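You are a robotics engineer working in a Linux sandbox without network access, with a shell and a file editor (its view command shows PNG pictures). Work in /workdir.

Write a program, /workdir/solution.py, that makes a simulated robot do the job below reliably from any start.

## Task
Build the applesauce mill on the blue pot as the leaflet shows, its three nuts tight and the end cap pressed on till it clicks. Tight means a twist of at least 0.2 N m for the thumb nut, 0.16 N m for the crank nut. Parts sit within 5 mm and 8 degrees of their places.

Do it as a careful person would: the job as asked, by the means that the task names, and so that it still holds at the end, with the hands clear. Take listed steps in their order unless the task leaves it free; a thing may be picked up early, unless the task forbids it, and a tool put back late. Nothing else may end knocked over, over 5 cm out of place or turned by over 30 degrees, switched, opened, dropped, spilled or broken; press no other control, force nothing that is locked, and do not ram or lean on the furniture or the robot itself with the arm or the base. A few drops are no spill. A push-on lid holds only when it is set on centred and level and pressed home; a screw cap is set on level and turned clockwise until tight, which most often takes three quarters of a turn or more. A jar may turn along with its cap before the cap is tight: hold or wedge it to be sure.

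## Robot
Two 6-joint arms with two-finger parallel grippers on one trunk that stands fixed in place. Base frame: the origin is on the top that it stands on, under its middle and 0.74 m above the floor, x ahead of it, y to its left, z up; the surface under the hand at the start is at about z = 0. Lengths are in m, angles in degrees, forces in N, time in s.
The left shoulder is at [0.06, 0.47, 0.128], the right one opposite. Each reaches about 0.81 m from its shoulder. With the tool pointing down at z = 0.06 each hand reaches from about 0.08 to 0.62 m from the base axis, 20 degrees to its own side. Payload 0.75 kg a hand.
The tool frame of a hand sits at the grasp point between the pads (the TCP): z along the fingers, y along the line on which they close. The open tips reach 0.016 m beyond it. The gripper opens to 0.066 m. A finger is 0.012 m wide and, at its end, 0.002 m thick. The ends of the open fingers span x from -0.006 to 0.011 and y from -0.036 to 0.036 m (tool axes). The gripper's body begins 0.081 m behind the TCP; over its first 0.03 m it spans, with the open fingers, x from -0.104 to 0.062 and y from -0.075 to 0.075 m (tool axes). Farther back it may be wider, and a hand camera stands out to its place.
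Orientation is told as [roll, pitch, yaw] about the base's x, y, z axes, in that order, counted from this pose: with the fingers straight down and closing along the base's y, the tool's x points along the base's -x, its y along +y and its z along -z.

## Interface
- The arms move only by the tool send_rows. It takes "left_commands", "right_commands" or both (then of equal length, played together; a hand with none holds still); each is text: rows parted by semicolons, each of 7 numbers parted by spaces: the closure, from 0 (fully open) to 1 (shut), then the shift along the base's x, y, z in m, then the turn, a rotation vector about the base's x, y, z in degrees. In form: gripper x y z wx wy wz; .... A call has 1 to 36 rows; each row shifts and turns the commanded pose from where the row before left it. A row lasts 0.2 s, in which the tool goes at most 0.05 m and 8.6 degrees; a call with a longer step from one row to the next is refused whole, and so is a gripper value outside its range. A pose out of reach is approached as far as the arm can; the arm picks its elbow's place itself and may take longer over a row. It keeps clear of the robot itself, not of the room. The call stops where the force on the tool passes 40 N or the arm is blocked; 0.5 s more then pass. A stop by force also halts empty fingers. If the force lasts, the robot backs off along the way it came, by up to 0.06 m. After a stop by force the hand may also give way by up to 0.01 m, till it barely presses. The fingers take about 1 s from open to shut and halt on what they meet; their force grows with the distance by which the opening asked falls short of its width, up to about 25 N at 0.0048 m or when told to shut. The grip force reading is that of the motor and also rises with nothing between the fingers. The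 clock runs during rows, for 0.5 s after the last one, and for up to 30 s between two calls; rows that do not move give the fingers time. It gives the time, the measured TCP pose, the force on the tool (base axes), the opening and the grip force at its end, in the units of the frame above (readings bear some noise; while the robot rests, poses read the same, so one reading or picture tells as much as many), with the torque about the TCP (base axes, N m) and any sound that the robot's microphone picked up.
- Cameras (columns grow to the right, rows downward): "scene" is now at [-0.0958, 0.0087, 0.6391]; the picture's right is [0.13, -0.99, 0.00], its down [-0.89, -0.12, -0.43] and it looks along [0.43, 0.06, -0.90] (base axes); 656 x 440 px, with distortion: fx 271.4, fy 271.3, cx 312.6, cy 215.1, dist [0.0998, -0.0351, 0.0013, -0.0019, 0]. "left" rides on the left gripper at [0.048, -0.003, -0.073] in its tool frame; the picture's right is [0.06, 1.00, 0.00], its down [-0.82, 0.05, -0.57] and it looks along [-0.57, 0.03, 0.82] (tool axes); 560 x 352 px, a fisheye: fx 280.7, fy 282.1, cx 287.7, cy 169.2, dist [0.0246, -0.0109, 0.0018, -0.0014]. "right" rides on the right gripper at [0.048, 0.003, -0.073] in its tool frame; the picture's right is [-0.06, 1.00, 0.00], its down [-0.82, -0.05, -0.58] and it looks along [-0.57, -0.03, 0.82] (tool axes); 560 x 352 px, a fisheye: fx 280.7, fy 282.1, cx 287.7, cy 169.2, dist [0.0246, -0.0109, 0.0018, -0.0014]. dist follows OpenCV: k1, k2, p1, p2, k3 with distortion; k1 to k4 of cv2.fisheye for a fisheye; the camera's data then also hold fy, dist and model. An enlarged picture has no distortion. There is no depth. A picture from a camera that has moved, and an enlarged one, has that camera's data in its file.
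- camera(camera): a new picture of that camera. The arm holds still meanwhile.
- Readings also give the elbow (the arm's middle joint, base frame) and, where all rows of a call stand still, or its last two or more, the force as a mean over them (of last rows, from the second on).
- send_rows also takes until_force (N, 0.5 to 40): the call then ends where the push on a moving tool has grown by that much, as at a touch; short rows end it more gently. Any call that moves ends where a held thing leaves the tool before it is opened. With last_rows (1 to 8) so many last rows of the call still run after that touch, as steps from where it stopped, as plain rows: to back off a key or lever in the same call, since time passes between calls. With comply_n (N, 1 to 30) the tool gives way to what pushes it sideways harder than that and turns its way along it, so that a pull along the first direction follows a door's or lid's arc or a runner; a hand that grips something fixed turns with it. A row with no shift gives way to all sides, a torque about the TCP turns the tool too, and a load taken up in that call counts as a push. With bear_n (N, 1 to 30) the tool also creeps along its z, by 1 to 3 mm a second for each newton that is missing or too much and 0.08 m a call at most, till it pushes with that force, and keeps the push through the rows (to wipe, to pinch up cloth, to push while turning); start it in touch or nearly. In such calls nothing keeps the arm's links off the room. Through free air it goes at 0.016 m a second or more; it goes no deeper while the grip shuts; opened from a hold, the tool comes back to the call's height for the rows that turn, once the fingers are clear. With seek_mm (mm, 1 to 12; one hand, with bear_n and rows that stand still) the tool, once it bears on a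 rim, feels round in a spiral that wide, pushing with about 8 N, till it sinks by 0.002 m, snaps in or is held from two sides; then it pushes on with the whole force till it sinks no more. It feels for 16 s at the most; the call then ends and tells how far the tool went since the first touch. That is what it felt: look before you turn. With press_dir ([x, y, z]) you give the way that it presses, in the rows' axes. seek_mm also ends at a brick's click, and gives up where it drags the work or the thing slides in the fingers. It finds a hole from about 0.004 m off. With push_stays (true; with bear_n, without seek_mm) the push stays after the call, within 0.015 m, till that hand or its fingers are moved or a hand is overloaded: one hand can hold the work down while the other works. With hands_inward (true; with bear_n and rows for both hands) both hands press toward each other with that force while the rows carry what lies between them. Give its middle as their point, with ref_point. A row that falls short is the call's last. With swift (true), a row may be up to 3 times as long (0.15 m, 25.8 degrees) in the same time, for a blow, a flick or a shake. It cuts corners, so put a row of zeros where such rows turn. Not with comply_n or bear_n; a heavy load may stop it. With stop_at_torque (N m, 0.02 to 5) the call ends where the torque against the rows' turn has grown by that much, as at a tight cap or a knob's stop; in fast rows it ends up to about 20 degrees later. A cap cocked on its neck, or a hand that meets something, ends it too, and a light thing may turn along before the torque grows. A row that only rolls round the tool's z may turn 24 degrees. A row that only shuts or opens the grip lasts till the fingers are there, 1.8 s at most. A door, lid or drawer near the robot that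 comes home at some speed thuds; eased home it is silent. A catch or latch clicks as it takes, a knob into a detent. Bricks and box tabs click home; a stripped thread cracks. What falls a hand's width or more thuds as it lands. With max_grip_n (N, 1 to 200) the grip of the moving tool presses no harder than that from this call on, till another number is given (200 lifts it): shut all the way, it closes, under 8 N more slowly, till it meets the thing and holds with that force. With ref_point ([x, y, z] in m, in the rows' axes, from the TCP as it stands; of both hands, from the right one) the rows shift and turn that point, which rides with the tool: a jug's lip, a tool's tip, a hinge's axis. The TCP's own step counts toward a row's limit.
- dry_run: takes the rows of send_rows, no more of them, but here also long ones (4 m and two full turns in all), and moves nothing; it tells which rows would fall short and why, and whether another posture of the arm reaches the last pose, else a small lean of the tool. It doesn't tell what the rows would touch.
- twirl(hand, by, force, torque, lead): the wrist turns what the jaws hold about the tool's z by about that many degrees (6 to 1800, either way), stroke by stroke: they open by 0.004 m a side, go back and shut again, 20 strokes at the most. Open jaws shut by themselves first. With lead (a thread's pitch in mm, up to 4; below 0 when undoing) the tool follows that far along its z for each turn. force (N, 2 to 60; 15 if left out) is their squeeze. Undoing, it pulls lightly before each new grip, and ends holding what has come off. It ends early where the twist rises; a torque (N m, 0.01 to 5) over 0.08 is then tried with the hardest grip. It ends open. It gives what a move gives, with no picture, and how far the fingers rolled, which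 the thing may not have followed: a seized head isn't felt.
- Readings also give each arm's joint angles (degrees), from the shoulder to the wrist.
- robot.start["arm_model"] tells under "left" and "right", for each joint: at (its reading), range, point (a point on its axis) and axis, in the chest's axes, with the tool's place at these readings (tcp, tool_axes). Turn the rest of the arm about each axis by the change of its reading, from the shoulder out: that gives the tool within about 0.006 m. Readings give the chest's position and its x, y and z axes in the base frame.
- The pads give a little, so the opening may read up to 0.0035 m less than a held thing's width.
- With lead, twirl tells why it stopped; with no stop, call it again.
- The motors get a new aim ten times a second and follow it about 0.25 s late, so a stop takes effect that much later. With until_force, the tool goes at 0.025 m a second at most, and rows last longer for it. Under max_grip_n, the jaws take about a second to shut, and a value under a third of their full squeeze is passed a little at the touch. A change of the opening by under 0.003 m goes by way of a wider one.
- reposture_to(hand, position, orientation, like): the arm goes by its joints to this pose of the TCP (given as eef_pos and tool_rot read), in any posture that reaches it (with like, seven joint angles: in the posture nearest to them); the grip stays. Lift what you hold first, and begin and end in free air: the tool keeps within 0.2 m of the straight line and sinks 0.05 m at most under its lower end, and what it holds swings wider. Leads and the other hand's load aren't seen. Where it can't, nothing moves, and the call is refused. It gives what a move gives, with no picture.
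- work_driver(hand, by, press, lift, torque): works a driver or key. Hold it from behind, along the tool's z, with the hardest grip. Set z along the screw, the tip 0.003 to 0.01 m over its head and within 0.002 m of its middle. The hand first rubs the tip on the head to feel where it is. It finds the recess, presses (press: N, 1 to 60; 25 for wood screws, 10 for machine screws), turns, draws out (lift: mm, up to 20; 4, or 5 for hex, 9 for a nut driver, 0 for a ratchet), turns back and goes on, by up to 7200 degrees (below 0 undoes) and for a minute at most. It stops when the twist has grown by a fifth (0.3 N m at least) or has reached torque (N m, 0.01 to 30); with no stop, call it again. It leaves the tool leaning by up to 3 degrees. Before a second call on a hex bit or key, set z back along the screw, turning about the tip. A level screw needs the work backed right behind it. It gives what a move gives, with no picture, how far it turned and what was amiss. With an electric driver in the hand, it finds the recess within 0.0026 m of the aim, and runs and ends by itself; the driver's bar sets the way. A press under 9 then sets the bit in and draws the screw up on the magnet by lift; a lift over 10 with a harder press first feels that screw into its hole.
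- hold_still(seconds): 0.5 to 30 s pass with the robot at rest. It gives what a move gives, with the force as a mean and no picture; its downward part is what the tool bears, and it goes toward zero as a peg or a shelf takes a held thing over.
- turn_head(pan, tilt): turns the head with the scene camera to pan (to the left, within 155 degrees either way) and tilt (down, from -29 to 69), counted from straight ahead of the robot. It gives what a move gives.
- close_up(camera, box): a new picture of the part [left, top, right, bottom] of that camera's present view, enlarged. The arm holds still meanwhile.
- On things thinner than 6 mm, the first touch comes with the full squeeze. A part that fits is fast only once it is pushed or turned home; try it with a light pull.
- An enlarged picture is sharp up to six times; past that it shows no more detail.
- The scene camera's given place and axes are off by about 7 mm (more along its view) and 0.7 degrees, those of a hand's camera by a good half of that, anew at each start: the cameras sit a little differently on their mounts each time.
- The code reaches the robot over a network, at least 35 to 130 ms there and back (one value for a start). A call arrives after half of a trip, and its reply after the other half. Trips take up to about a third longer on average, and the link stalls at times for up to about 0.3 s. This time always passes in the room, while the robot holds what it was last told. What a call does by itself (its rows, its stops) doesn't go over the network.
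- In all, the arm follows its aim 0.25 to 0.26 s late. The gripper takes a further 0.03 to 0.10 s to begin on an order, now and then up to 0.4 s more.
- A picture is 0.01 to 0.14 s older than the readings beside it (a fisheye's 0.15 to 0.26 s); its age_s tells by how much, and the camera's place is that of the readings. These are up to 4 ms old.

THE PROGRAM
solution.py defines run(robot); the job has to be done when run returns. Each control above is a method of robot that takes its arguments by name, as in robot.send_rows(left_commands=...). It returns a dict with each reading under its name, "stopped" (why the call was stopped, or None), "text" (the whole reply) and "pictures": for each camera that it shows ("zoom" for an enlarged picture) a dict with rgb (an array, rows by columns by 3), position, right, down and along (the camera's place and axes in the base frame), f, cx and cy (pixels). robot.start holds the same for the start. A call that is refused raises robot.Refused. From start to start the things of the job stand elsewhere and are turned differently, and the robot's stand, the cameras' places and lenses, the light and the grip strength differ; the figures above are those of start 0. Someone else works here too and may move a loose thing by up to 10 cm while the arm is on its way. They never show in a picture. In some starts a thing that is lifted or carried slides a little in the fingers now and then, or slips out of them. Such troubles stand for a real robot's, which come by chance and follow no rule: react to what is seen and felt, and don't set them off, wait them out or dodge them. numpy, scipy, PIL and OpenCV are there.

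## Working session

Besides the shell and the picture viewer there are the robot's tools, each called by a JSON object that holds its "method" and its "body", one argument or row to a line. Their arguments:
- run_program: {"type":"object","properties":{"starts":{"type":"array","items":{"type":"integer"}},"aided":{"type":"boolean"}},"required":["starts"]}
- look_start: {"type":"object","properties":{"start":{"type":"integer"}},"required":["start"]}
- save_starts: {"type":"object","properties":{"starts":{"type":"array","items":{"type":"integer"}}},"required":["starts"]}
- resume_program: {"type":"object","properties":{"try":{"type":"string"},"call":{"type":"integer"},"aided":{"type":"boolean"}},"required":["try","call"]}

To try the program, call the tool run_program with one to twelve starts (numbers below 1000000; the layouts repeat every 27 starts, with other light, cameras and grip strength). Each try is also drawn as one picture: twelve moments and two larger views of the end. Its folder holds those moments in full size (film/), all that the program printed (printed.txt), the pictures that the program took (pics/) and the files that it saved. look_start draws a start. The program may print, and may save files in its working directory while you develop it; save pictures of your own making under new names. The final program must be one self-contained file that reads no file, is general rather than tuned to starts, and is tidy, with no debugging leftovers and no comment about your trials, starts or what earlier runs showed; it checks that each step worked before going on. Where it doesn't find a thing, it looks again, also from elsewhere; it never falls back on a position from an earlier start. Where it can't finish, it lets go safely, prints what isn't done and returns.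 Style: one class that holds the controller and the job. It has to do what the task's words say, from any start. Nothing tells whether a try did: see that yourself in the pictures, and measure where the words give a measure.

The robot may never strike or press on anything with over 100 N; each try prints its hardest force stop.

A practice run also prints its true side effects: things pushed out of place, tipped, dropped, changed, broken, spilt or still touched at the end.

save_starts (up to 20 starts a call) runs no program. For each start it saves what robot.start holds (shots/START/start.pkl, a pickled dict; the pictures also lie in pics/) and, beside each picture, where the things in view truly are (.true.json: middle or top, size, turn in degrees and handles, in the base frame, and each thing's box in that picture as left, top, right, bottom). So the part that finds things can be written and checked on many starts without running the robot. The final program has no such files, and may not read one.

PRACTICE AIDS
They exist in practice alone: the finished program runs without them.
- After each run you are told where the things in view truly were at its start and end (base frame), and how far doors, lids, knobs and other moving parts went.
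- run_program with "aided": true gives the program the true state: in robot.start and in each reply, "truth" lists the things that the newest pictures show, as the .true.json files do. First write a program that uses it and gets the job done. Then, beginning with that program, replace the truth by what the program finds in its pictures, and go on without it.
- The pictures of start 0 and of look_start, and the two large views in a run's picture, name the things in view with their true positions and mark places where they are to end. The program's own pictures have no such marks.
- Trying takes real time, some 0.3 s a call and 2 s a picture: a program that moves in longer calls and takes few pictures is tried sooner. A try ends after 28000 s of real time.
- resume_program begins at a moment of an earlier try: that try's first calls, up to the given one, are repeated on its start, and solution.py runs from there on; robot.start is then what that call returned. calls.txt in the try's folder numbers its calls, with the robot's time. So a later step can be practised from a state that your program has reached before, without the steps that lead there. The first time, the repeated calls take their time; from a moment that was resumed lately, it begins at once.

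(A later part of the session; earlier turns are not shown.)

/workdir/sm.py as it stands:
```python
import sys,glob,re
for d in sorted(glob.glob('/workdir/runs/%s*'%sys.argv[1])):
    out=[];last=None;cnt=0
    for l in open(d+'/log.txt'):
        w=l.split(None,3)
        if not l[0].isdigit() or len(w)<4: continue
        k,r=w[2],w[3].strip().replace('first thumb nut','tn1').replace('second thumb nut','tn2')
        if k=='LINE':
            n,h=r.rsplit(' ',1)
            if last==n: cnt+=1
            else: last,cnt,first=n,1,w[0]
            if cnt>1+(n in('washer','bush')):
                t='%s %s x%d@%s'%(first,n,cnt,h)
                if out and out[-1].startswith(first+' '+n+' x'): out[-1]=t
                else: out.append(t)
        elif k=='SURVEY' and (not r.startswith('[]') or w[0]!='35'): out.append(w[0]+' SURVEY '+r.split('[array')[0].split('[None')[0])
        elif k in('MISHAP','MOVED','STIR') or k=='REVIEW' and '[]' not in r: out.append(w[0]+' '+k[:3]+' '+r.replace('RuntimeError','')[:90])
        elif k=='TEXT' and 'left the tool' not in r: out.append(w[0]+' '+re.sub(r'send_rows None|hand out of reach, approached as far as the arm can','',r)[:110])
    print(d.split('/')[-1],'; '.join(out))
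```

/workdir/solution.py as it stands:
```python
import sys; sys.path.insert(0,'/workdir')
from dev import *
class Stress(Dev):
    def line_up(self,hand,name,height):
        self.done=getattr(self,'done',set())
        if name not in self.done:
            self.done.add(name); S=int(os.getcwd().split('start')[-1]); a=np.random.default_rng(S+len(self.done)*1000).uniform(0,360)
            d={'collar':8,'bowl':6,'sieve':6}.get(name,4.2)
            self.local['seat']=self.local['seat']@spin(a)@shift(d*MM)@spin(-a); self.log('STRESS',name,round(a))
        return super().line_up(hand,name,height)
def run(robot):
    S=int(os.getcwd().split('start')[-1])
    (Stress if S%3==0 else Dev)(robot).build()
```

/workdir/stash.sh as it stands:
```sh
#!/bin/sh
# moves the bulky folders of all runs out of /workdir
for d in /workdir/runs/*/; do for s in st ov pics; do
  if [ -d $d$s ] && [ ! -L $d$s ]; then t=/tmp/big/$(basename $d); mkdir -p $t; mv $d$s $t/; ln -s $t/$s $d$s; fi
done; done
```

{"method": "run_program", "body": {
  "starts": [305,311,312,313,314,315,316,317,318,319,320,321],
  "aided": true
}}

```text
start 305: the program ran to its end; ended at 1651 s after 1087 calls; force stops 0; side effects: none; picture: runs/041_start305/film.png
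truly, at the start (base frame, m): enamel pot middle [0.269, 0.067, 0.04], turned -96.0 degrees; pot collar middle [0.261, -0.166, 0.009], turned -90.0 degrees; mill bowl middle [0.389, 0.366, 0.051], turned -93.0 degrees; sieve disc middle [0.232, 0.269, 0.011], turned -89.0 degrees; spindle middle [0.435, -0.313, 0.06], turned -78.0 degrees; sweep paddle middle [0.223, -0.35, 0.02], turned 1.0 degrees; spring middle [0.36, -0.286, 0.012], turned -104.0 degrees; thrust washer middle [0.186, 0.402, 0.004], turned -138.0 degrees; bridge bar middle [0.446, -0.158, 0.005], turned -87.0 degrees; bearing bush middle [0.139, 0.325, 0.009], turned -178.0 degrees; crank middle [0.435, 0.029, 0.025], turned 77.0 degrees; wooden grip middle [0.639, -0.285, 0.016], turned -24.0 degrees; thumb nut middle [0.265, 0.449, 0.007], turned -100.0 degrees; thumb nut middle [0.271, 0.352, 0.007], turned -71.0 degrees; crank nut middle [0.516, -0.196, 0.008], turned -97.0 degrees; end cap middle [0.379, -0.21, 0.008], turned -15.0 degrees
truly, at the end (base frame, m): enamel pot middle [0.269, 0.067, 0.04], turned -96.0 degrees; pot collar middle [0.27, 0.067, 0.083], turned -96.0 degrees; mill bowl middle [0.272, 0.068, 0.125], turned -96.0 degrees; sieve disc middle [0.272, 0.066, 0.089], turned -61.0 degrees; spindle middle [0.273, 0.067, 0.139], turned 86.0 degrees; sweep paddle middle [0.273, 0.066, 0.102], turned -97.0 degrees; spring middle [0.273, 0.067, 0.134], turned 122.0 degrees; thrust washer middle [0.273, 0.067, 0.149], turned -129.0 degrees; bridge bar middle [0.273, 0.067, 0.158], turned 84.0 degrees; bearing bush middle [0.274, 0.067, 0.163], turned 140.0 degrees; crank middle [0.279, 0.099, 0.196], turned 83.0 degrees; wooden grip middle [0.283, 0.129, 0.195], turned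 165.0 degrees; thumb nut middle [0.282, 0.157, 0.17], turned -151.0 degrees; thumb nut middle [0.262, -0.022, 0.17], turned -70.0 degrees; crank nut middle [0.275, 0.069, 0.19], turned 48.0 degrees; end cap middle [0.283, 0.13, 0.219], turned 84.0 degrees
The mill is built.

start 311: the program ran to its end; ended at 1769 s after 1241 calls; force stops 0; side effects: none; picture: runs/041_start311/film.png
truly, at the start (base frame, m): enamel pot middle [0.348, 0.075, 0.04], turned -90.0 degrees; pot collar middle [0.324, -0.134, 0.009], turned -88.0 degrees; mill bowl middle [0.401, 0.381, 0.051], turned -86.0 degrees; sieve disc middle [0.197, 0.19, 0.011], turned -76.0 degrees; spindle middle [0.374, -0.288, 0.06], turned -90.0 degrees; sweep paddle middle [0.145, -0.287, 0.02], turned -176.0 degrees; spring middle [0.476, -0.35, 0.012], turned 16.0 degrees; thrust washer middle [0.097, 0.366, 0.004], turned 161.0 degrees; bridge bar middle [0.452, -0.166, 0.005], turned -94.0 degrees; bearing bush middle [0.261, 0.37, 0.009], turned -97.0 degrees; crank middle [0.511, -0.094, 0.025], turned -95.0 degrees; wooden grip middle [0.541, -0.323, 0.016], turned 140.0 degrees; thumb nut middle [0.252, 0.309, 0.007], turned -20.0 degrees; thumb nut middle [0.368, 0.241, 0.007], turned 163.0 degrees; crank nut middle [0.577, -0.192, 0.008], turned 62.0 degrees; end cap middle [0.43, -0.33, 0.008], turned -66.0 degrees
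truly, at the end (base frame, m): enamel pot middle [0.348, 0.075, 0.04], turned -90.0 degrees; pot collar middle [0.35, 0.076, 0.083], turned -134.0 degrees; mill bowl middle [0.351, 0.076, 0.125], turned -94.0 degrees; sieve disc middle [0.351, 0.074, 0.089], turned 12.0 degrees; spindle middle [0.351, 0.076, 0.139], turned 170.0 degrees; sweep paddle middle [0.351, 0.075, 0.102], turned 80.0 degrees; spring middle [0.351, 0.075, 0.134], turned -91.0 degrees; thrust washer middle [0.351, 0.075, 0.149], turned 35.0 degrees; bridge bar middle [0.351, 0.075, 0.158], turned 86.0 degrees; bearing bush middle [0.351, 0.076, 0.163], turned -173.0 degrees; crank middle [0.354, 0.108, 0.196], turned 84.0 degrees; wooden grip middle [0.357, 0.138, 0.195], turned -125.0 degrees; thumb nut middle [0.345, -0.014, 0.17], turned 35.0 degrees; thumb nut middle [0.358, 0.166, 0.17], turned 108.0 degrees; crank nut middle [0.351, 0.077, 0.19], turned -147.0 degrees; end cap middle [0.357, 0.139, 0.219], turned 49.0 degrees
The mill is built.

start 312: the program ran to its end; ended at 2000 s after 1448 calls; force stops 0; side effects: mill cap is still touched; picture: runs/041_start312/film.png
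truly, at the start (base frame, m): enamel pot middle [0.385, 0.141, 0.04], turned 159.0 degrees; pot collar middle [0.316, -0.095, 0.009], turned -90.0 degrees; mill bowl middle [0.44, 0.388, 0.051], turned -91.0 degrees; sieve disc middle [0.154, 0.324, 0.011], turned -86.0 degrees; spindle middle [0.533, -0.159, 0.06], turned -120.0 degrees; sweep paddle middle [0.232, -0.26, 0.02], turned -127.0 degrees; spring middle [0.368, -0.293, 0.012], turned -67.0 degrees; thrust washer middle [0.267, 0.384, 0.004], turned 109.0 degrees; bridge bar middle [0.446, -0.11, 0.005], turned -90.0 degrees; bearing bush middle [0.204, 0.424, 0.009], turned -41.0 degrees; crank middle [0.168, 0.149, 0.025], turned 3.0 degrees; wooden grip middle [0.497, -0.056, 0.016], turned 101.0 degrees; thumb nut middle [0.22, 0.528, 0.007], turned 111.0 degrees; thumb nut middle [0.274, 0.309, 0.007], turned 85.0 degrees; crank nut middle [0.448, -0.262, 0.008], turned -109.0 degrees; end cap middle [0.407, -0.326, 0.008], turned -97.0 degrees
truly, at the end (base frame, m): enamel pot middle [0.388, 0.14, 0.04], turned 159.0 degrees; pot collar middle [0.389, 0.139, 0.083], turned -130.0 degrees; mill bowl middle [0.39, 0.138, 0.125], turned 157.0 degrees; sieve disc middle [0.392, 0.136, 0.089], turned -150.0 degrees; spindle middle [0.39, 0.138, 0.139], turned -28.0 degrees; sweep paddle middle [0.391, 0.137, 0.102], turned -27.0 degrees; spring middle [0.39, 0.137, 0.134], turned 74.0 degrees; thrust washer middle [0.39, 0.138, 0.149], turned 135.0 degrees; bridge bar middle [0.389, 0.137, 0.158], turned -23.0 degrees; bearing bush middle [0.389, 0.138, 0.164], turned -79.0 degrees; crank middle [0.36, 0.153, 0.195], turned 152.0 degrees; wooden grip middle [0.334, 0.167, 0.194], turned 151.0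 degrees; thumb nut middle [0.473, 0.102, 0.17], turned -123.0 degrees; thumb nut middle [0.307, 0.173, 0.17], turned -19.0 degrees; crank nut middle [0.387, 0.139, 0.19], turned 24.0 degrees; end cap middle [0.18, 0.028, 0.146], turned -102.0 degrees

start 313: the program ran to its end; ended at 1575 s after 998 calls; force stops 0; side effects: none; picture: runs/041_start313/film.png
truly, at the start (base frame, m): enamel pot middle [0.252, 0.06, 0.04], turned -12.0 degrees; pot collar middle [0.266, -0.145, 0.009], turned -90.0 degrees; mill bowl middle [0.379, 0.332, 0.051], turned -91.0 degrees; sieve disc middle [0.085, 0.269, 0.011], turned 99.0 degrees; spindle middle [0.475, -0.281, 0.06], turned -74.0 degrees; sweep paddle middle [0.261, -0.331, 0.02], turned -174.0 degrees; spring middle [0.403, -0.428, 0.012], turned 148.0 degrees; thrust washer middle [0.463, 0.48, 0.004], turned -105.0 degrees; bridge bar middle [0.391, -0.205, 0.005], turned -89.0 degrees; bearing bush middle [0.261, 0.22, 0.009], turned 22.0 degrees; crank middle [0.441, -0.102, 0.025], turned -95.0 degrees; wooden grip middle [0.543, -0.225, 0.016], turned 65.0 degrees; thumb nut middle [0.16, 0.371, 0.007], turned -168.0 degrees; thumb nut middle [0.228, 0.448, 0.007], turned 14.0 degrees; crank nut middle [0.147, -0.279, 0.008], turned -42.0 degrees; end cap middle [0.459, -0.379, 0.008], turned 106.0 degrees
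truly, at the end (base frame, m): enamel pot middle [0.252, 0.06, 0.04], turned -12.0 degrees; pot collar middle [0.253, 0.061, 0.083], turned -63.0 degrees; mill bowl middle [0.254, 0.061, 0.125], turned 169.0 degrees; sieve disc middle [0.256, 0.061, 0.089], turned 98.0 degrees; spindle middle [0.255, 0.062, 0.139], turned 84.0 degrees; sweep paddle middle [0.256, 0.061, 0.102], turned -9.0 degrees; spring middle [0.256, 0.063, 0.134], turned 2.0 degrees; thrust washer middle [0.255, 0.062, 0.149], turned -125.0 degrees; bridge bar middle [0.255, 0.062, 0.158], turned 169.0 degrees; bearing bush middle [0.254, 0.062, 0.163], turned -90.0 degrees; crank middle [0.222, 0.068, 0.196], turned 171.0 degrees; wooden grip middle [0.193, 0.073, 0.195], turned -120.0 degrees; thumb nut middle [0.343, 0.044, 0.17], turned 126.0 degrees; thumb nut middle [0.166, 0.077, 0.17], turned -115.0 degrees; crank nut middle [0.253, 0.062, 0.19], turned 167.0 degrees; end cap middle [0.192, 0.073, 0.218], turned -158.0 degrees
The mill is built.

start 314: the program ran to its end; ended at 1512 s after 1014 calls; force stops 0; side effects: none; picture: runs/041_start314/film.png
truly, at the start (base frame, m): enamel pot middle [0.321, 0.068, 0.04], turned -94.0 degrees; pot collar middle [0.299, -0.145, 0.009], turned -89.0 degrees; mill bowl middle [0.452, 0.434, 0.051], turned 104.0 degrees; sieve disc middle [0.137, 0.152, 0.011], turned 56.0 degrees; spindle middle [0.457, -0.336, 0.06], turned -93.0 degrees; sweep paddle middle [0.076, -0.228, 0.02], turned 92.0 degrees; spring middle [0.529, -0.36, 0.012], turned 141.0 degrees; thrust washer middle [0.413, 0.251, 0.004], turned 76.0 degrees; bridge bar middle [0.516, -0.248, 0.005], turned -4.0 degrees; bearing bush middle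 [0.364, 0.269, 0.009], turned 93.0 degrees; crank middle [0.463, 0.108, 0.025], turned -3.0 degrees; wooden grip middle [0.493, -0.109, 0.016], turned 66.0 degrees; thumb nut middle [0.283, 0.331, 0.007], turned 15.0 degrees; thumb nut middle [0.474, 0.236, 0.007], turned 109.0 degrees; crank nut middle [0.596, -0.332, 0.008], turned -167.0 degrees; end cap middle [0.102, -0.056, 0.008], turned 77.0 degrees
truly, at the end (base frame, m): enamel pot middle [0.322, 0.069, 0.04], turned -94.0 degrees; pot collar middle [0.323, 0.07, 0.083], turned -124.0 degrees; mill bowl middle [0.324, 0.069, 0.125], turned 84.0 degrees; sieve disc middle [0.324, 0.067, 0.089], turned 120.0 degrees; sweep paddle middle [0.324, 0.068, 0.102], turned 84.0 degrees; spring middle [0.324, 0.069, 0.134], turned -162.0 degrees; thrust washer middle [0.324, 0.07, 0.149], turned -15.0 degrees; bridge bar middle [0.324, 0.07, 0.158], turned 84.0 degrees; bearing bush middle [0.324, 0.071, 0.163], turned -35.0 degrees; crank middle [0.326, 0.104, 0.195], turned 86.0 degrees; wooden grip middle [0.328, 0.133, 0.194], turned 103.0 degrees; thumb nut middle [0.333, 0.159, 0.17], turned 12.0 degrees; thumb nut middle [0.315, -0.02, 0.17], turned 122.0 degrees; crank nut middle [0.324, 0.072, 0.19], turned 144.0 degrees; end cap middle [0.328, 0.135, 0.217], turned 88.0 degrees; shipping label middle [0.333, 0.635, 0.075], turned -90.0 degrees
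The mill is built.

start 315: the program ran to its end; ended at 1201 s after 844 calls; force stops 0; side effects: none; picture: runs/041_start315/film.png
truly, at the start (base frame, m): enamel pot middle [0.348, 0.163, 0.04], turned -90.0 degrees; pot collar middle [0.277, -0.089, 0.009], turned -88.0 degrees; mill bowl middle [0.443, 0.395, 0.051], turned -90.0 degrees; sieve disc middle [0.139, 0.185, 0.011], turned 16.0 degrees; spindle middle [0.466, -0.288, 0.06], turned -81.0 degrees; sweep paddle middle [0.265, -0.256, 0.02], turned -99.0 degrees; spring middle [0.397, -0.289, 0.012], turned 31.0 degrees; thrust washer middle [0.4, 0.537, 0.004], turned -141.0 degrees; bridge bar middle [0.403, -0.064, 0.005], turned -89.0 degrees; bearing bush middle [0.208, 0.277, 0.009], turned -57.0 degrees; crank middle [0.489, -0.081, 0.025], turned 85.0 degrees; wooden grip middle [0.537, -0.151, 0.016], turned -92.0 degrees; thumb nut middle [0.22, 0.454, 0.007], turned 62.0 degrees; thumb nut middle [0.468, 0.191, 0.007], turned -43.0 degrees; crank nut middle [0.485, 0.056, 0.008], turned -133.0 degrees; end cap middle [0.464, -0.185, 0.008], turned -100.0 degrees
truly, at the end (base frame, m): enamel pot middle [0.345, 0.166, 0.04], turned -90.0 degrees; pot collar middle [0.344, 0.167, 0.083], turned -40.0 degrees; mill bowl middle [0.343, 0.168, 0.125], turned -135.0 degrees; sieve disc middle [0.341, 0.17, 0.089], turned 45.0 degrees; spindle middle [0.342, 0.169, 0.139], turned 46.0 degrees; sweep paddle middle [0.342, 0.169, 0.102], turned -44.0 degrees; spring middle [0.34, 0.133, 0.089], turned -146.0 degrees; thrust washer middle [0.342, 0.169, 0.126], turned 68.0 degrees; bridge bar middle [0.403, -0.064, 0.005], turned -89.0 degrees; bearing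 bush middle [0.208, 0.277, 0.009], turned -57.0 degrees; crank middle [0.489, -0.081, 0.025], turned 85.0 degrees; wooden grip middle [0.537, -0.151, 0.016], turned -92.0 degrees; thumb nut middle [0.22, 0.454, 0.007], turned 62.0 degrees; thumb nut middle [0.188, -0.007, 0.007], turned 46.0 degrees; crank nut middle [0.485, 0.056, 0.008], turned -133.0 degrees; end cap middle [0.464, -0.185, 0.008], turned -100.0 degrees
Not done: fit the washer; fit the bar; fit the first thumb nut; tighten the first thumb nut; fit the second thumb nut; tighten the second thumb nut; line the bar up with the pot's handles; fit the bush; fit the crank; fit the crank nut; tighten the crank nut; line the crank up with the bar; fit the grip; fit the cap; press the cap on; leave the crank in line with the bar.

start 316: the program ran to its end; ended at 1619 s after 1071 calls; force stops 0; side effects: none; picture: runs/041_start316/film.png
truly, at the start (base frame, m): enamel pot middle [0.334, 0.141, 0.04], turned -91.0 degrees; pot collar middle [0.25, -0.092, 0.009], turned -84.0 degrees; mill bowl middle [0.385, 0.434, 0.051], turned -98.0 degrees; sieve disc middle [0.121, 0.087, 0.011], turned 55.0 degrees; spindle middle [0.548, -0.186, 0.06], turned -90.0 degrees; sweep paddle middle [0.187, -0.282, 0.02], turned 117.0 degrees; spring middle [0.276, -0.325, 0.012], turned -146.0 degrees; thrust washer middle [0.043, 0.277, 0.004], turned 134.0 degrees; bridge bar middle [0.429, -0.116, 0.005], turned -101.0 degrees; bearing bush middle [0.19, 0.417, 0.009], turned 74.0 degrees; crank middle [0.527, -0.28, 0.025], turned 166.0 degrees; wooden grip middle [0.403, -0.289, 0.016], turned -84.0 degrees; thumb nut middle [0.249, 0.509, 0.007], turned -120.0 degrees; thumb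 nut middle [0.249, 0.421, 0.007], turned -114.0 degrees; crank nut middle [0.457, 0.045, 0.008], turned 156.0 degrees; end cap middle [0.407, -0.367, 0.008], turned -22.0 degrees
truly, at the end (base frame, m): enamel pot middle [0.335, 0.14, 0.04], turned -91.0 degrees; pot collar middle [0.336, 0.139, 0.083], turned -27.0 degrees; mill bowl middle [0.337, 0.139, 0.125], turned -94.0 degrees; sieve disc middle [0.337, 0.137, 0.089], turned 136.0 degrees; spindle middle [0.336, 0.139, 0.139], turned 172.0 degrees; sweep paddle middle [0.336, 0.138, 0.102], turned 83.0 degrees; spring middle [0.336, 0.138, 0.134], turned 144.0 degrees; bridge bar middle [0.336, 0.139, 0.158], turned -94.0 degrees; bearing bush middle [0.336, 0.14, 0.163], turned -37.0 degrees; crank middle [0.34, 0.173, 0.195], turned 82.0 degrees; wooden grip middle [0.344, 0.203, 0.194], turned -17.0 degrees; thumb nut middle [0.331, 0.049, 0.17], turned -154.0 degrees; thumb nut middle [0.343, 0.228, 0.17], turned -130.0 degrees; crank nut middle [0.336, 0.142, 0.19], turned 133.0 degrees; end cap middle [0.344, 0.204, 0.218], turned 60.0 degrees; shipping label middle [0.283, 0.685, 0.075], turned -90.0 degrees
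The mill is built.

start 317: the program ran to its end; ended at 1594 s after 1058 calls; force stops 0; side effects: none; picture: runs/041_start317/film.png
truly, at the start (base frame, m): enamel pot middle [0.377, 0.072, 0.04], turned 92.0 degrees; pot collar middle [0.177, -0.111, 0.009], turned -74.0 degrees; mill bowl middle [0.378, 0.342, 0.051], turned 88.0 degrees; sieve disc middle [0.139, 0.067, 0.011], turned 94.0 degrees; spindle middle [0.584, -0.244, 0.06], turned -96.0 degrees; sweep paddle middle [0.146, -0.318, 0.02], turned -36.0 degrees; spring middle [0.435, -0.404, 0.012], turned -114.0 degrees; thrust washer middle [0.166, 0.197, 0.004], turned 61.0 degrees; bridge bar middle [0.387, -0.193, 0.005], turned -88.0 degrees; bearing bush middle [0.209, 0.37, 0.009], turned 138.0 degrees; crank middle [0.45, -0.106, 0.025], turned -93.0 degrees; wooden grip middle [0.313, -0.382, 0.016], turned -115.0 degrees; thumb nut middle [0.088, 0.234, 0.007], turned 144.0 degrees; thumb nut middle [0.233, 0.192, 0.007], turned -53.0 degrees; crank nut middle [0.46, -0.343, 0.008], turned 142.0 degrees; end cap middle [0.363, -0.367, 0.008], turned -116.0 degrees
truly, at the end (base frame, m): enamel pot middle [0.378, 0.072, 0.04], turned 92.0 degrees; pot collar middle [0.379, 0.071, 0.083], turned -70.0 degrees; mill bowl middle [0.378, 0.07, 0.125], turned 86.0 degrees; sieve disc middle [0.378, 0.068, 0.089], turned 163.0 degrees; spindle middle [0.379, 0.069, 0.139], turned -6.0 degrees; sweep paddle middle [0.379, 0.068, 0.102], turned 83.0 degrees; spring middle [0.379, 0.069, 0.134], turned -30.0 degrees; thrust washer middle [0.379, 0.069, 0.149], turned 88.0 degrees; bridge bar middle [0.378, 0.069, 0.158], turned 86.0 degrees; bearing bush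 middle [0.379, 0.07, 0.163], turned 75.0 degrees; crank middle [0.381, 0.102, 0.196], turned 88.0 degrees; wooden grip middle [0.382, 0.132, 0.195], turned 30.0 degrees; thumb nut middle [0.385, 0.16, 0.17], turned -130.0 degrees; thumb nut middle [0.372, -0.02, 0.17], turned -74.0 degrees; crank nut middle [0.379, 0.071, 0.19], turned -82.0 degrees; end cap middle [0.382, 0.133, 0.219], turned -88.0 degrees
The mill is built.

start 318: the program ran to its end; ended at 1797 s after 1220 calls; force stops 0; side effects: none; picture: runs/041_start318/film.png
truly, at the start (base frame, m): enamel pot middle [0.403, 0.091, 0.04], turned -178.0 degrees; pot collar middle [0.316, -0.095, 0.009], turned -90.0 degrees; mill bowl middle [0.443, 0.395, 0.051], turned -90.0 degrees; sieve disc middle [0.265, 0.275, 0.011], turned -113.0 degrees; spindle middle [0.521, -0.274, 0.06], turned -73.0 degrees; sweep paddle middle [0.126, -0.237, 0.02], turned -68.0 degrees; spring middle [0.596, -0.237, 0.012], turned -57.0 degrees; thrust washer middle [0.422, 0.211, 0.004], turned 104.0 degrees; bridge bar middle [0.446, -0.11, 0.005], turned -90.0 degrees; bearing bush middle [0.145, 0.313, 0.009], turned 87.0 degrees; crank middle [0.502, -0.07, 0.025], turned -90.0 degrees; wooden grip middle [0.502, -0.175, 0.016], turned 1.0 degrees; thumb nut middle [0.184, 0.57, 0.007], turned -26.0 degrees; thumb nut middle [0.237, 0.401, 0.007], turned -20.0 degrees; crank nut middle [0.63, -0.169, 0.008], turned -68.0 degrees; end cap middle [0.409, -0.336, 0.008], turned -14.0 degrees
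truly, at the end (base frame, m): enamel pot middle [0.405, 0.089, 0.04], turned -179.0 degrees; pot collar middle [0.406, 0.088, 0.083], turned -15.0 degrees; mill bowl middle [0.406, 0.087, 0.125], turned 176.0 degrees; sieve disc middle [0.408, 0.087, 0.089], turned -165.0 degrees; spindle middle [0.406, 0.087, 0.139], turned -94.0 degrees; sweep paddle middle [0.407, 0.087, 0.102], turned 174.0 degrees; thrust washer middle [0.406, 0.087, 0.149], turned -109.0 degrees; bridge bar middle [0.406, 0.087, 0.158], turned 176.0 degrees; bearing bush middle [0.405, 0.087, 0.163], turned 75.0 degrees; crank middle [0.373, 0.089, 0.196], turned 176.0 degrees; wooden grip middle [0.342, 0.092, 0.194], turned 100.0 degrees; thumb nut middle [0.316, 0.093, 0.17], turned -172.0 degrees; thumb nut middle [0.496, 0.081, 0.17], turned -111.0 degrees; crank nut middle [0.404, 0.088, 0.19], turned 141.0 degrees; end cap middle [0.342, 0.092, 0.218], turned 32.0 degrees; blue pop stick middle [0.274, -0.675, 0.047], turned -90.0 degrees
The mill is built.

start 319: the program ran to its end; ended at 1566 s after 1161 calls; force stops 0; side effects: none; picture: runs/041_start319/film.png
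truly, at the start (base frame, m): enamel pot middle [0.338, 0.159, 0.04], turned -96.0 degrees; pot collar middle [0.313, -0.082, 0.009], turned -95.0 degrees; mill bowl middle [0.421, 0.418, 0.051], turned -94.0 degrees; sieve disc middle [0.264, 0.392, 0.011], turned 89.0 degrees; spindle middle [0.488, -0.323, 0.06], turned -98.0 degrees; sweep paddle middle [0.345, -0.282, 0.02], turned -115.0 degrees; spring middle [0.497, -0.175, 0.012], turned 22.0 degrees; thrust washer middle [0.192, 0.51, 0.004], turned 32.0 degrees; bridge bar middle [0.442, -0.11, 0.005], turned -89.0 degrees; bearing bush middle [0.283, 0.52, 0.009], turned -163.0 degrees; crank middle [0.487, 0.23, 0.025], turned -49.0 degrees; wooden grip middle [0.217, -0.22, 0.016], turned -134.0 degrees; thumb nut middle [0.035, 0.327, 0.007], turned -96.0 degrees; thumb nut middle [0.193, 0.296, 0.007], turned 146.0 degrees; crank nut middle [0.567, -0.258, 0.008], turned 55.0 degrees; end cap middle [0.451, 0.042, 0.008], turned -92.0 degrees
truly, at the end (base frame, m): enamel pot middle [0.339, 0.158, 0.04], turned -96.0 degrees; pot collar middle [0.34, 0.158, 0.083], turned -11.0 degrees; mill bowl middle [0.342, 0.158, 0.125], turned -101.0 degrees; sieve disc middle [0.341, 0.156, 0.089], turned 90.0 degrees; spindle middle [0.342, 0.158, 0.139], turned -19.0 degrees; sweep paddle middle [0.342, 0.157, 0.102], turned -107.0 degrees; spring middle [0.342, 0.157, 0.134], turned 17.0 degrees; thrust washer middle [0.342, 0.158, 0.149], turned -65.0 degrees; bridge bar middle [0.341, 0.158, 0.158], turned 79.0 degrees; bearing bush middle [0.342, 0.158, 0.163], turned 22.0 degrees; crank middle [0.351, 0.19, 0.196], turned 75.0 degrees; wooden grip middle [0.359, 0.219, 0.194], turned -84.0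 degrees; thumb nut middle [0.359, 0.246, 0.17], turned 1.0 degrees; thumb nut middle [0.325, 0.069, 0.17], turned -175.0 degrees; crank nut middle [0.343, 0.16, 0.19], turned 158.0 degrees; end cap middle [0.359, 0.22, 0.218], turned -135.0 degrees
The mill is built.

start 320: the program ran to its end; ended at 1505 s after 1074 calls; force stops 0; side effects: none; picture: runs/041_start320/film.png
truly, at the start (base frame, m): enamel pot middle [0.316, 0.134, 0.04], turned -88.0 degrees; pot collar middle [0.305, -0.075, 0.009], turned -92.0 degrees; mill bowl middle [0.564, 0.462, 0.051], turned 10.0 degrees; sieve disc middle [0.352, 0.323, 0.011], turned -165.0 degrees; sweep paddle middle [0.21, -0.229, 0.02], turned 103.0 degrees; spring middle [0.398, -0.28, 0.012], turned -76.0 degrees; thrust washer middle [0.337, 0.49, 0.004], turned -125.0 degrees; bridge bar middle [0.436, -0.109, 0.005], turned -83.0 degrees; bearing bush middle [0.273, 0.436, 0.009], turned 151.0 degrees; crank middle [0.64, -0.171, 0.025], turned 151.0 degrees; wooden grip middle [0.502, -0.013, 0.016], turned -4.0 degrees; thumb nut middle [0.108, 0.342, 0.007], turned 140.0 degrees; thumb nut middle [0.443, 0.256, 0.007], turned 127.0 degrees; crank nut middle [0.448, -0.286, 0.008], turned -68.0 degrees; end cap middle [0.125, -0.258, 0.008], turned -118.0 degrees; shipping label middle [0.333, 0.685, 0.075], turned -90.0 degrees
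truly, at the end (base frame, m): enamel pot middle [0.316, 0.134, 0.04], turned -88.0 degrees; pot collar middle [0.317, 0.133, 0.083], turned -62.0 degrees; mill bowl middle [0.319, 0.132, 0.125], turned 89.0 degrees; sieve disc middle [0.319, 0.13, 0.089], turned -144.0 degrees; sweep paddle middle [0.319, 0.131, 0.102], turned -100.0 degrees; spring middle [0.319, 0.131, 0.134], turned 140.0 degrees; thrust washer middle [0.319, 0.132, 0.149], turned -26.0 degrees; bridge bar middle [0.319, 0.132, 0.158], turned 89.0 degrees; bearing bush middle [0.319, 0.132, 0.163], turned 45.0 degrees; crank middle [0.321, 0.165, 0.196], turned 85.0 degrees; wooden grip middle [0.323, 0.195, 0.195], turned 39.0 degrees; thumb nut middle [0.321, 0.222, 0.17], turned -116.0 degrees; thumb nut middle [0.317, 0.042, 0.17], turned 36.0 degrees; crank nut middle [0.318, 0.134, 0.19], turned 47.0 degrees; end cap middle [0.324, 0.196, 0.219], turned -93.0 degrees; blue pop stick middle [0.274, -0.675, 0.047], turned -90.0 degrees
The mill is built.

start 321: the program ran to its end; ended at 1727 s after 1154 calls; force stops 0; side effects: none; picture: runs/041_start321/film.png
truly, at the start (base frame, m): enamel pot middle [0.15, 0.086, 0.04], turned -88.0 degrees; pot collar middle [0.222, -0.134, 0.009], turned -82.0 degrees; mill bowl middle [0.349, 0.4, 0.051], turned -1.0 degrees; sieve disc middle [0.095, 0.28, 0.011], turned -40.0 degrees; spindle middle [0.386, -0.336, 0.06], turned -82.0 degrees; sweep paddle middle [0.055, -0.235, 0.02], turned -167.0 degrees; spring middle [0.467, -0.035, 0.012], turned 146.0 degrees; thrust washer middle [0.436, 0.073, 0.004], turned -99.0 degrees; bridge bar middle [0.403, -0.068, 0.005], turned -98.0 degrees; bearing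 bush middle [0.296, 0.254, 0.009], turned -150.0 degrees; crank middle [0.354, 0.08, 0.025], turned -21.0 degrees; wooden grip middle [0.575, -0.247, 0.016], turned 151.0 degrees; thumb nut middle [0.201, 0.389, 0.007], turned -70.0 degrees; thumb nut middle [0.352, 0.213, 0.007], turned -96.0 degrees; crank nut middle [0.412, -0.247, 0.008], turned -137.0 degrees; end cap middle [0.502, -0.172, 0.008], turned -175.0 degrees
truly, at the end (base frame, m): enamel pot middle [0.151, 0.086, 0.04], turned -88.0 degrees; pot collar middle [0.152, 0.087, 0.083], turned -78.0 degrees; mill bowl middle [0.152, 0.088, 0.125], turned 90.0 degrees; sieve disc middle [0.152, 0.087, 0.089], turned 65.0 degrees; spindle middle [0.152, 0.088, 0.139], turned 91.0 degrees; sweep paddle middle [0.152, 0.087, 0.102], turned -92.0 degrees; spring middle [0.152, 0.088, 0.134], turned -84.0 degrees; thrust washer middle [0.152, 0.088, 0.149], turned -125.0 degrees; bridge bar middle [0.152, 0.088, 0.158], turned -90.0 degrees; bearing bush middle [0.152, 0.089, 0.163], turned 147.0 degrees; crank middle [0.151, 0.122, 0.196], turned 90.0 degrees; wooden grip middle [0.151, 0.152, 0.194], turned 162.0 degrees; thumb nut middle [0.153, -0.002, 0.17], turned 37.0 degrees; thumb nut middle [0.152, 0.178, 0.17], turned -99.0 degrees; crank nut middle [0.152, 0.09, 0.19], turned -94.0 degrees; end cap middle [0.151, 0.153, 0.218], turned 140.0 degrees
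The mill is built.
```

```bash
cd /workdir && ./stash.sh; cp mill_037.py solution.py; ls; wc -l src/*.py; python3 sm.py 041
```

```text
__pycache__
an1.py
an2.py
an3.py
an4.py
armerr.py
armerr0.pkl
armerr4.pkl
armfit.py
base.py
build.sh
cy.py
dev.py
drop.py
e1.py
e2.py
e5.py
ed.py
ex.py
fing.py
full.py
geo.py
ins.py
lg.sh
lo.sh
mill.py
mill_037.py
mont.py
os_.py
ov.py
par.json
pics
plot.py
qs.py
roll_head.py
runs
shapes.py
shots
sm.py
sm.sh
solution.py
src
src_025
start0
stash.sh
stress.py
svs.py
t1.py
t2.py
t3.py
t4.py
t5.py
t6.py
t_col.py
t_ds.py
t_gr.py
t_lf.py
t_ortho.py
t_plan.py
t_py.py
t_q.py
t_scan.py
t_shape.py
t_vis.py
tq.py
tq2.py
tq3.py
v
vis.py
   290 src/00_head.py
   116 src/10_filter.py
   337 src/20_vision.py
    87 src/30_motion.py
   188 src/40_plan.py
   254 src/50_search.py
   657 src/60_job.py
  1929 total
041_start305 216 paddle x2@72.4; 710 STI True; 1067  ['heard: snap']
041_start311 79 SURVEY ['washer MISSING'] ; 273 MOV spring [0.476, -0.35, 0.012] [0.406, -0.362, 0.012] 0; 275 MIS ('the spring is not where it was'); 562 tn1 x2@10.1; 848 STI True; 1235  ['heard: snap']
041_start312 51 collar x2@7.1; 91 MIS ('the left arm was stopped: stopped in row 9 (left hand): the held thing left the tool; th; 151 MIS ('the left arm was stopped: stopped in row 7 (left hand): the held thing left the tool; th; 181 MIS ('the left arm was stopped: stopped in row 8 (left hand): the held thing left the tool; th; 295 paddle x2@73.4; 348 MOV spring [0.179, -0.019, 0.012] [0.137, -0.062, 0.012] 0; 350 MIS ('the spring is not where it was'); 419 washer x5@10; 518 bar x2@21.7; 550  ["left : row 3 (row 3: the arm would meet the robot's body; short by 0.004 m and 0.0 degrees)"]; 867 crank x2@20; 927 crank nut x2@11; 1181 cap x12@9.3; 1367 MIS ('the cap does not go onto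 its seat'); 1383  ["left : row 29 (row 29: the arm can't take that pose from this posture; short by 0.012 m and 3.0 degrees)"]; 1384 MIS ('the left arm falls short of its goal'); 1399  ["left : row 29 (row 29: the arm can't take that pose from this posture; short by 0.014 m and 3.0 degrees)"]; 1400 MIS ('the left arm falls short of its goal'); 1415  ["left : row 29 (row 29: the arm can't take that pose from this posture; short by 0.012 m and 3.0 degrees)"]; 1416 MIS ('the left arm falls short of its goal'); 1431  ["left : row 29 (row 29: the arm can't take that pose from this posture; short by 0.012 m and 3.0 degrees)"]; 1432 MIS ('the left arm falls short of its goal'); 1447  ["left : row 29 (row 29: the arm can't take that pose from this posture; short by 0.013 m and 3.0 degrees)"]; 1448 MIS ('the left arm falls short of its goal')
041_start313 189 paddle x2@73.0; 647 STI True; 992  ['heard: snap']
041_start314 37 SURVEY [] ; 213 paddle x2@73.0; 367 MOV bar [0.11, 0.086, 0.005] [0.114, 0.171, 0.005] 0; 677 STI True; 1008  ['heard: snap']
041_start315 56 SURVEY [] ; 75 collar x2@6; 192 spindle x2@16.7; 254 paddle x2@73.7; 327 spring x4@11.3; 425 MIS ('the washer is not on the mill'); 439 MIS ('the washer is not on the mill'); 525 MIS ('the washer is nowhere to be seen'); 615 MIS ('the washer is nowhere to be seen'); 712 MIS ('the washer is nowhere to be seen'); 829 MIS ('the washer is nowhere to be seen')
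041_start316 151 MIS ('the spindle is not where it was'); 1065  ['heard: snap']
041_start317 360 bar x2@20.7; 687 STI True; 1052  ['heard: snap']
041_start318 50 collar x2@6; 93 bowl x2@12.4; 172 spindle x2@15.1; 230 paddle x2@72.2; 297 spring x2@52.4; 430 bar x2@22.2; 477 tn1 x2@11; 600 tn2 x3@9.8; 809 crank x2@15.4; 824 MIS ('the left arm falls short of its goal'); 809 crank x3@20; 913 crank nut x2@11.9; 1202  ['heard: snap']
041_start319 161 spindle x2@18.4; 815 STI True; 1155  ['heard: snap']
041_start320 1068  ['heard: snap']
041_start321 51 collar x2@6.0; 202 paddle x2@73.2; 355 bar x2@21.5; 412 MIS ('the tn1 has tipped in the fingers'); 401 tn1 x2@11; 603 tn2 x2@11; 784 crank x2@18.4; 846 crank nut x4@10.8; 1134  ['heard: snap']
```

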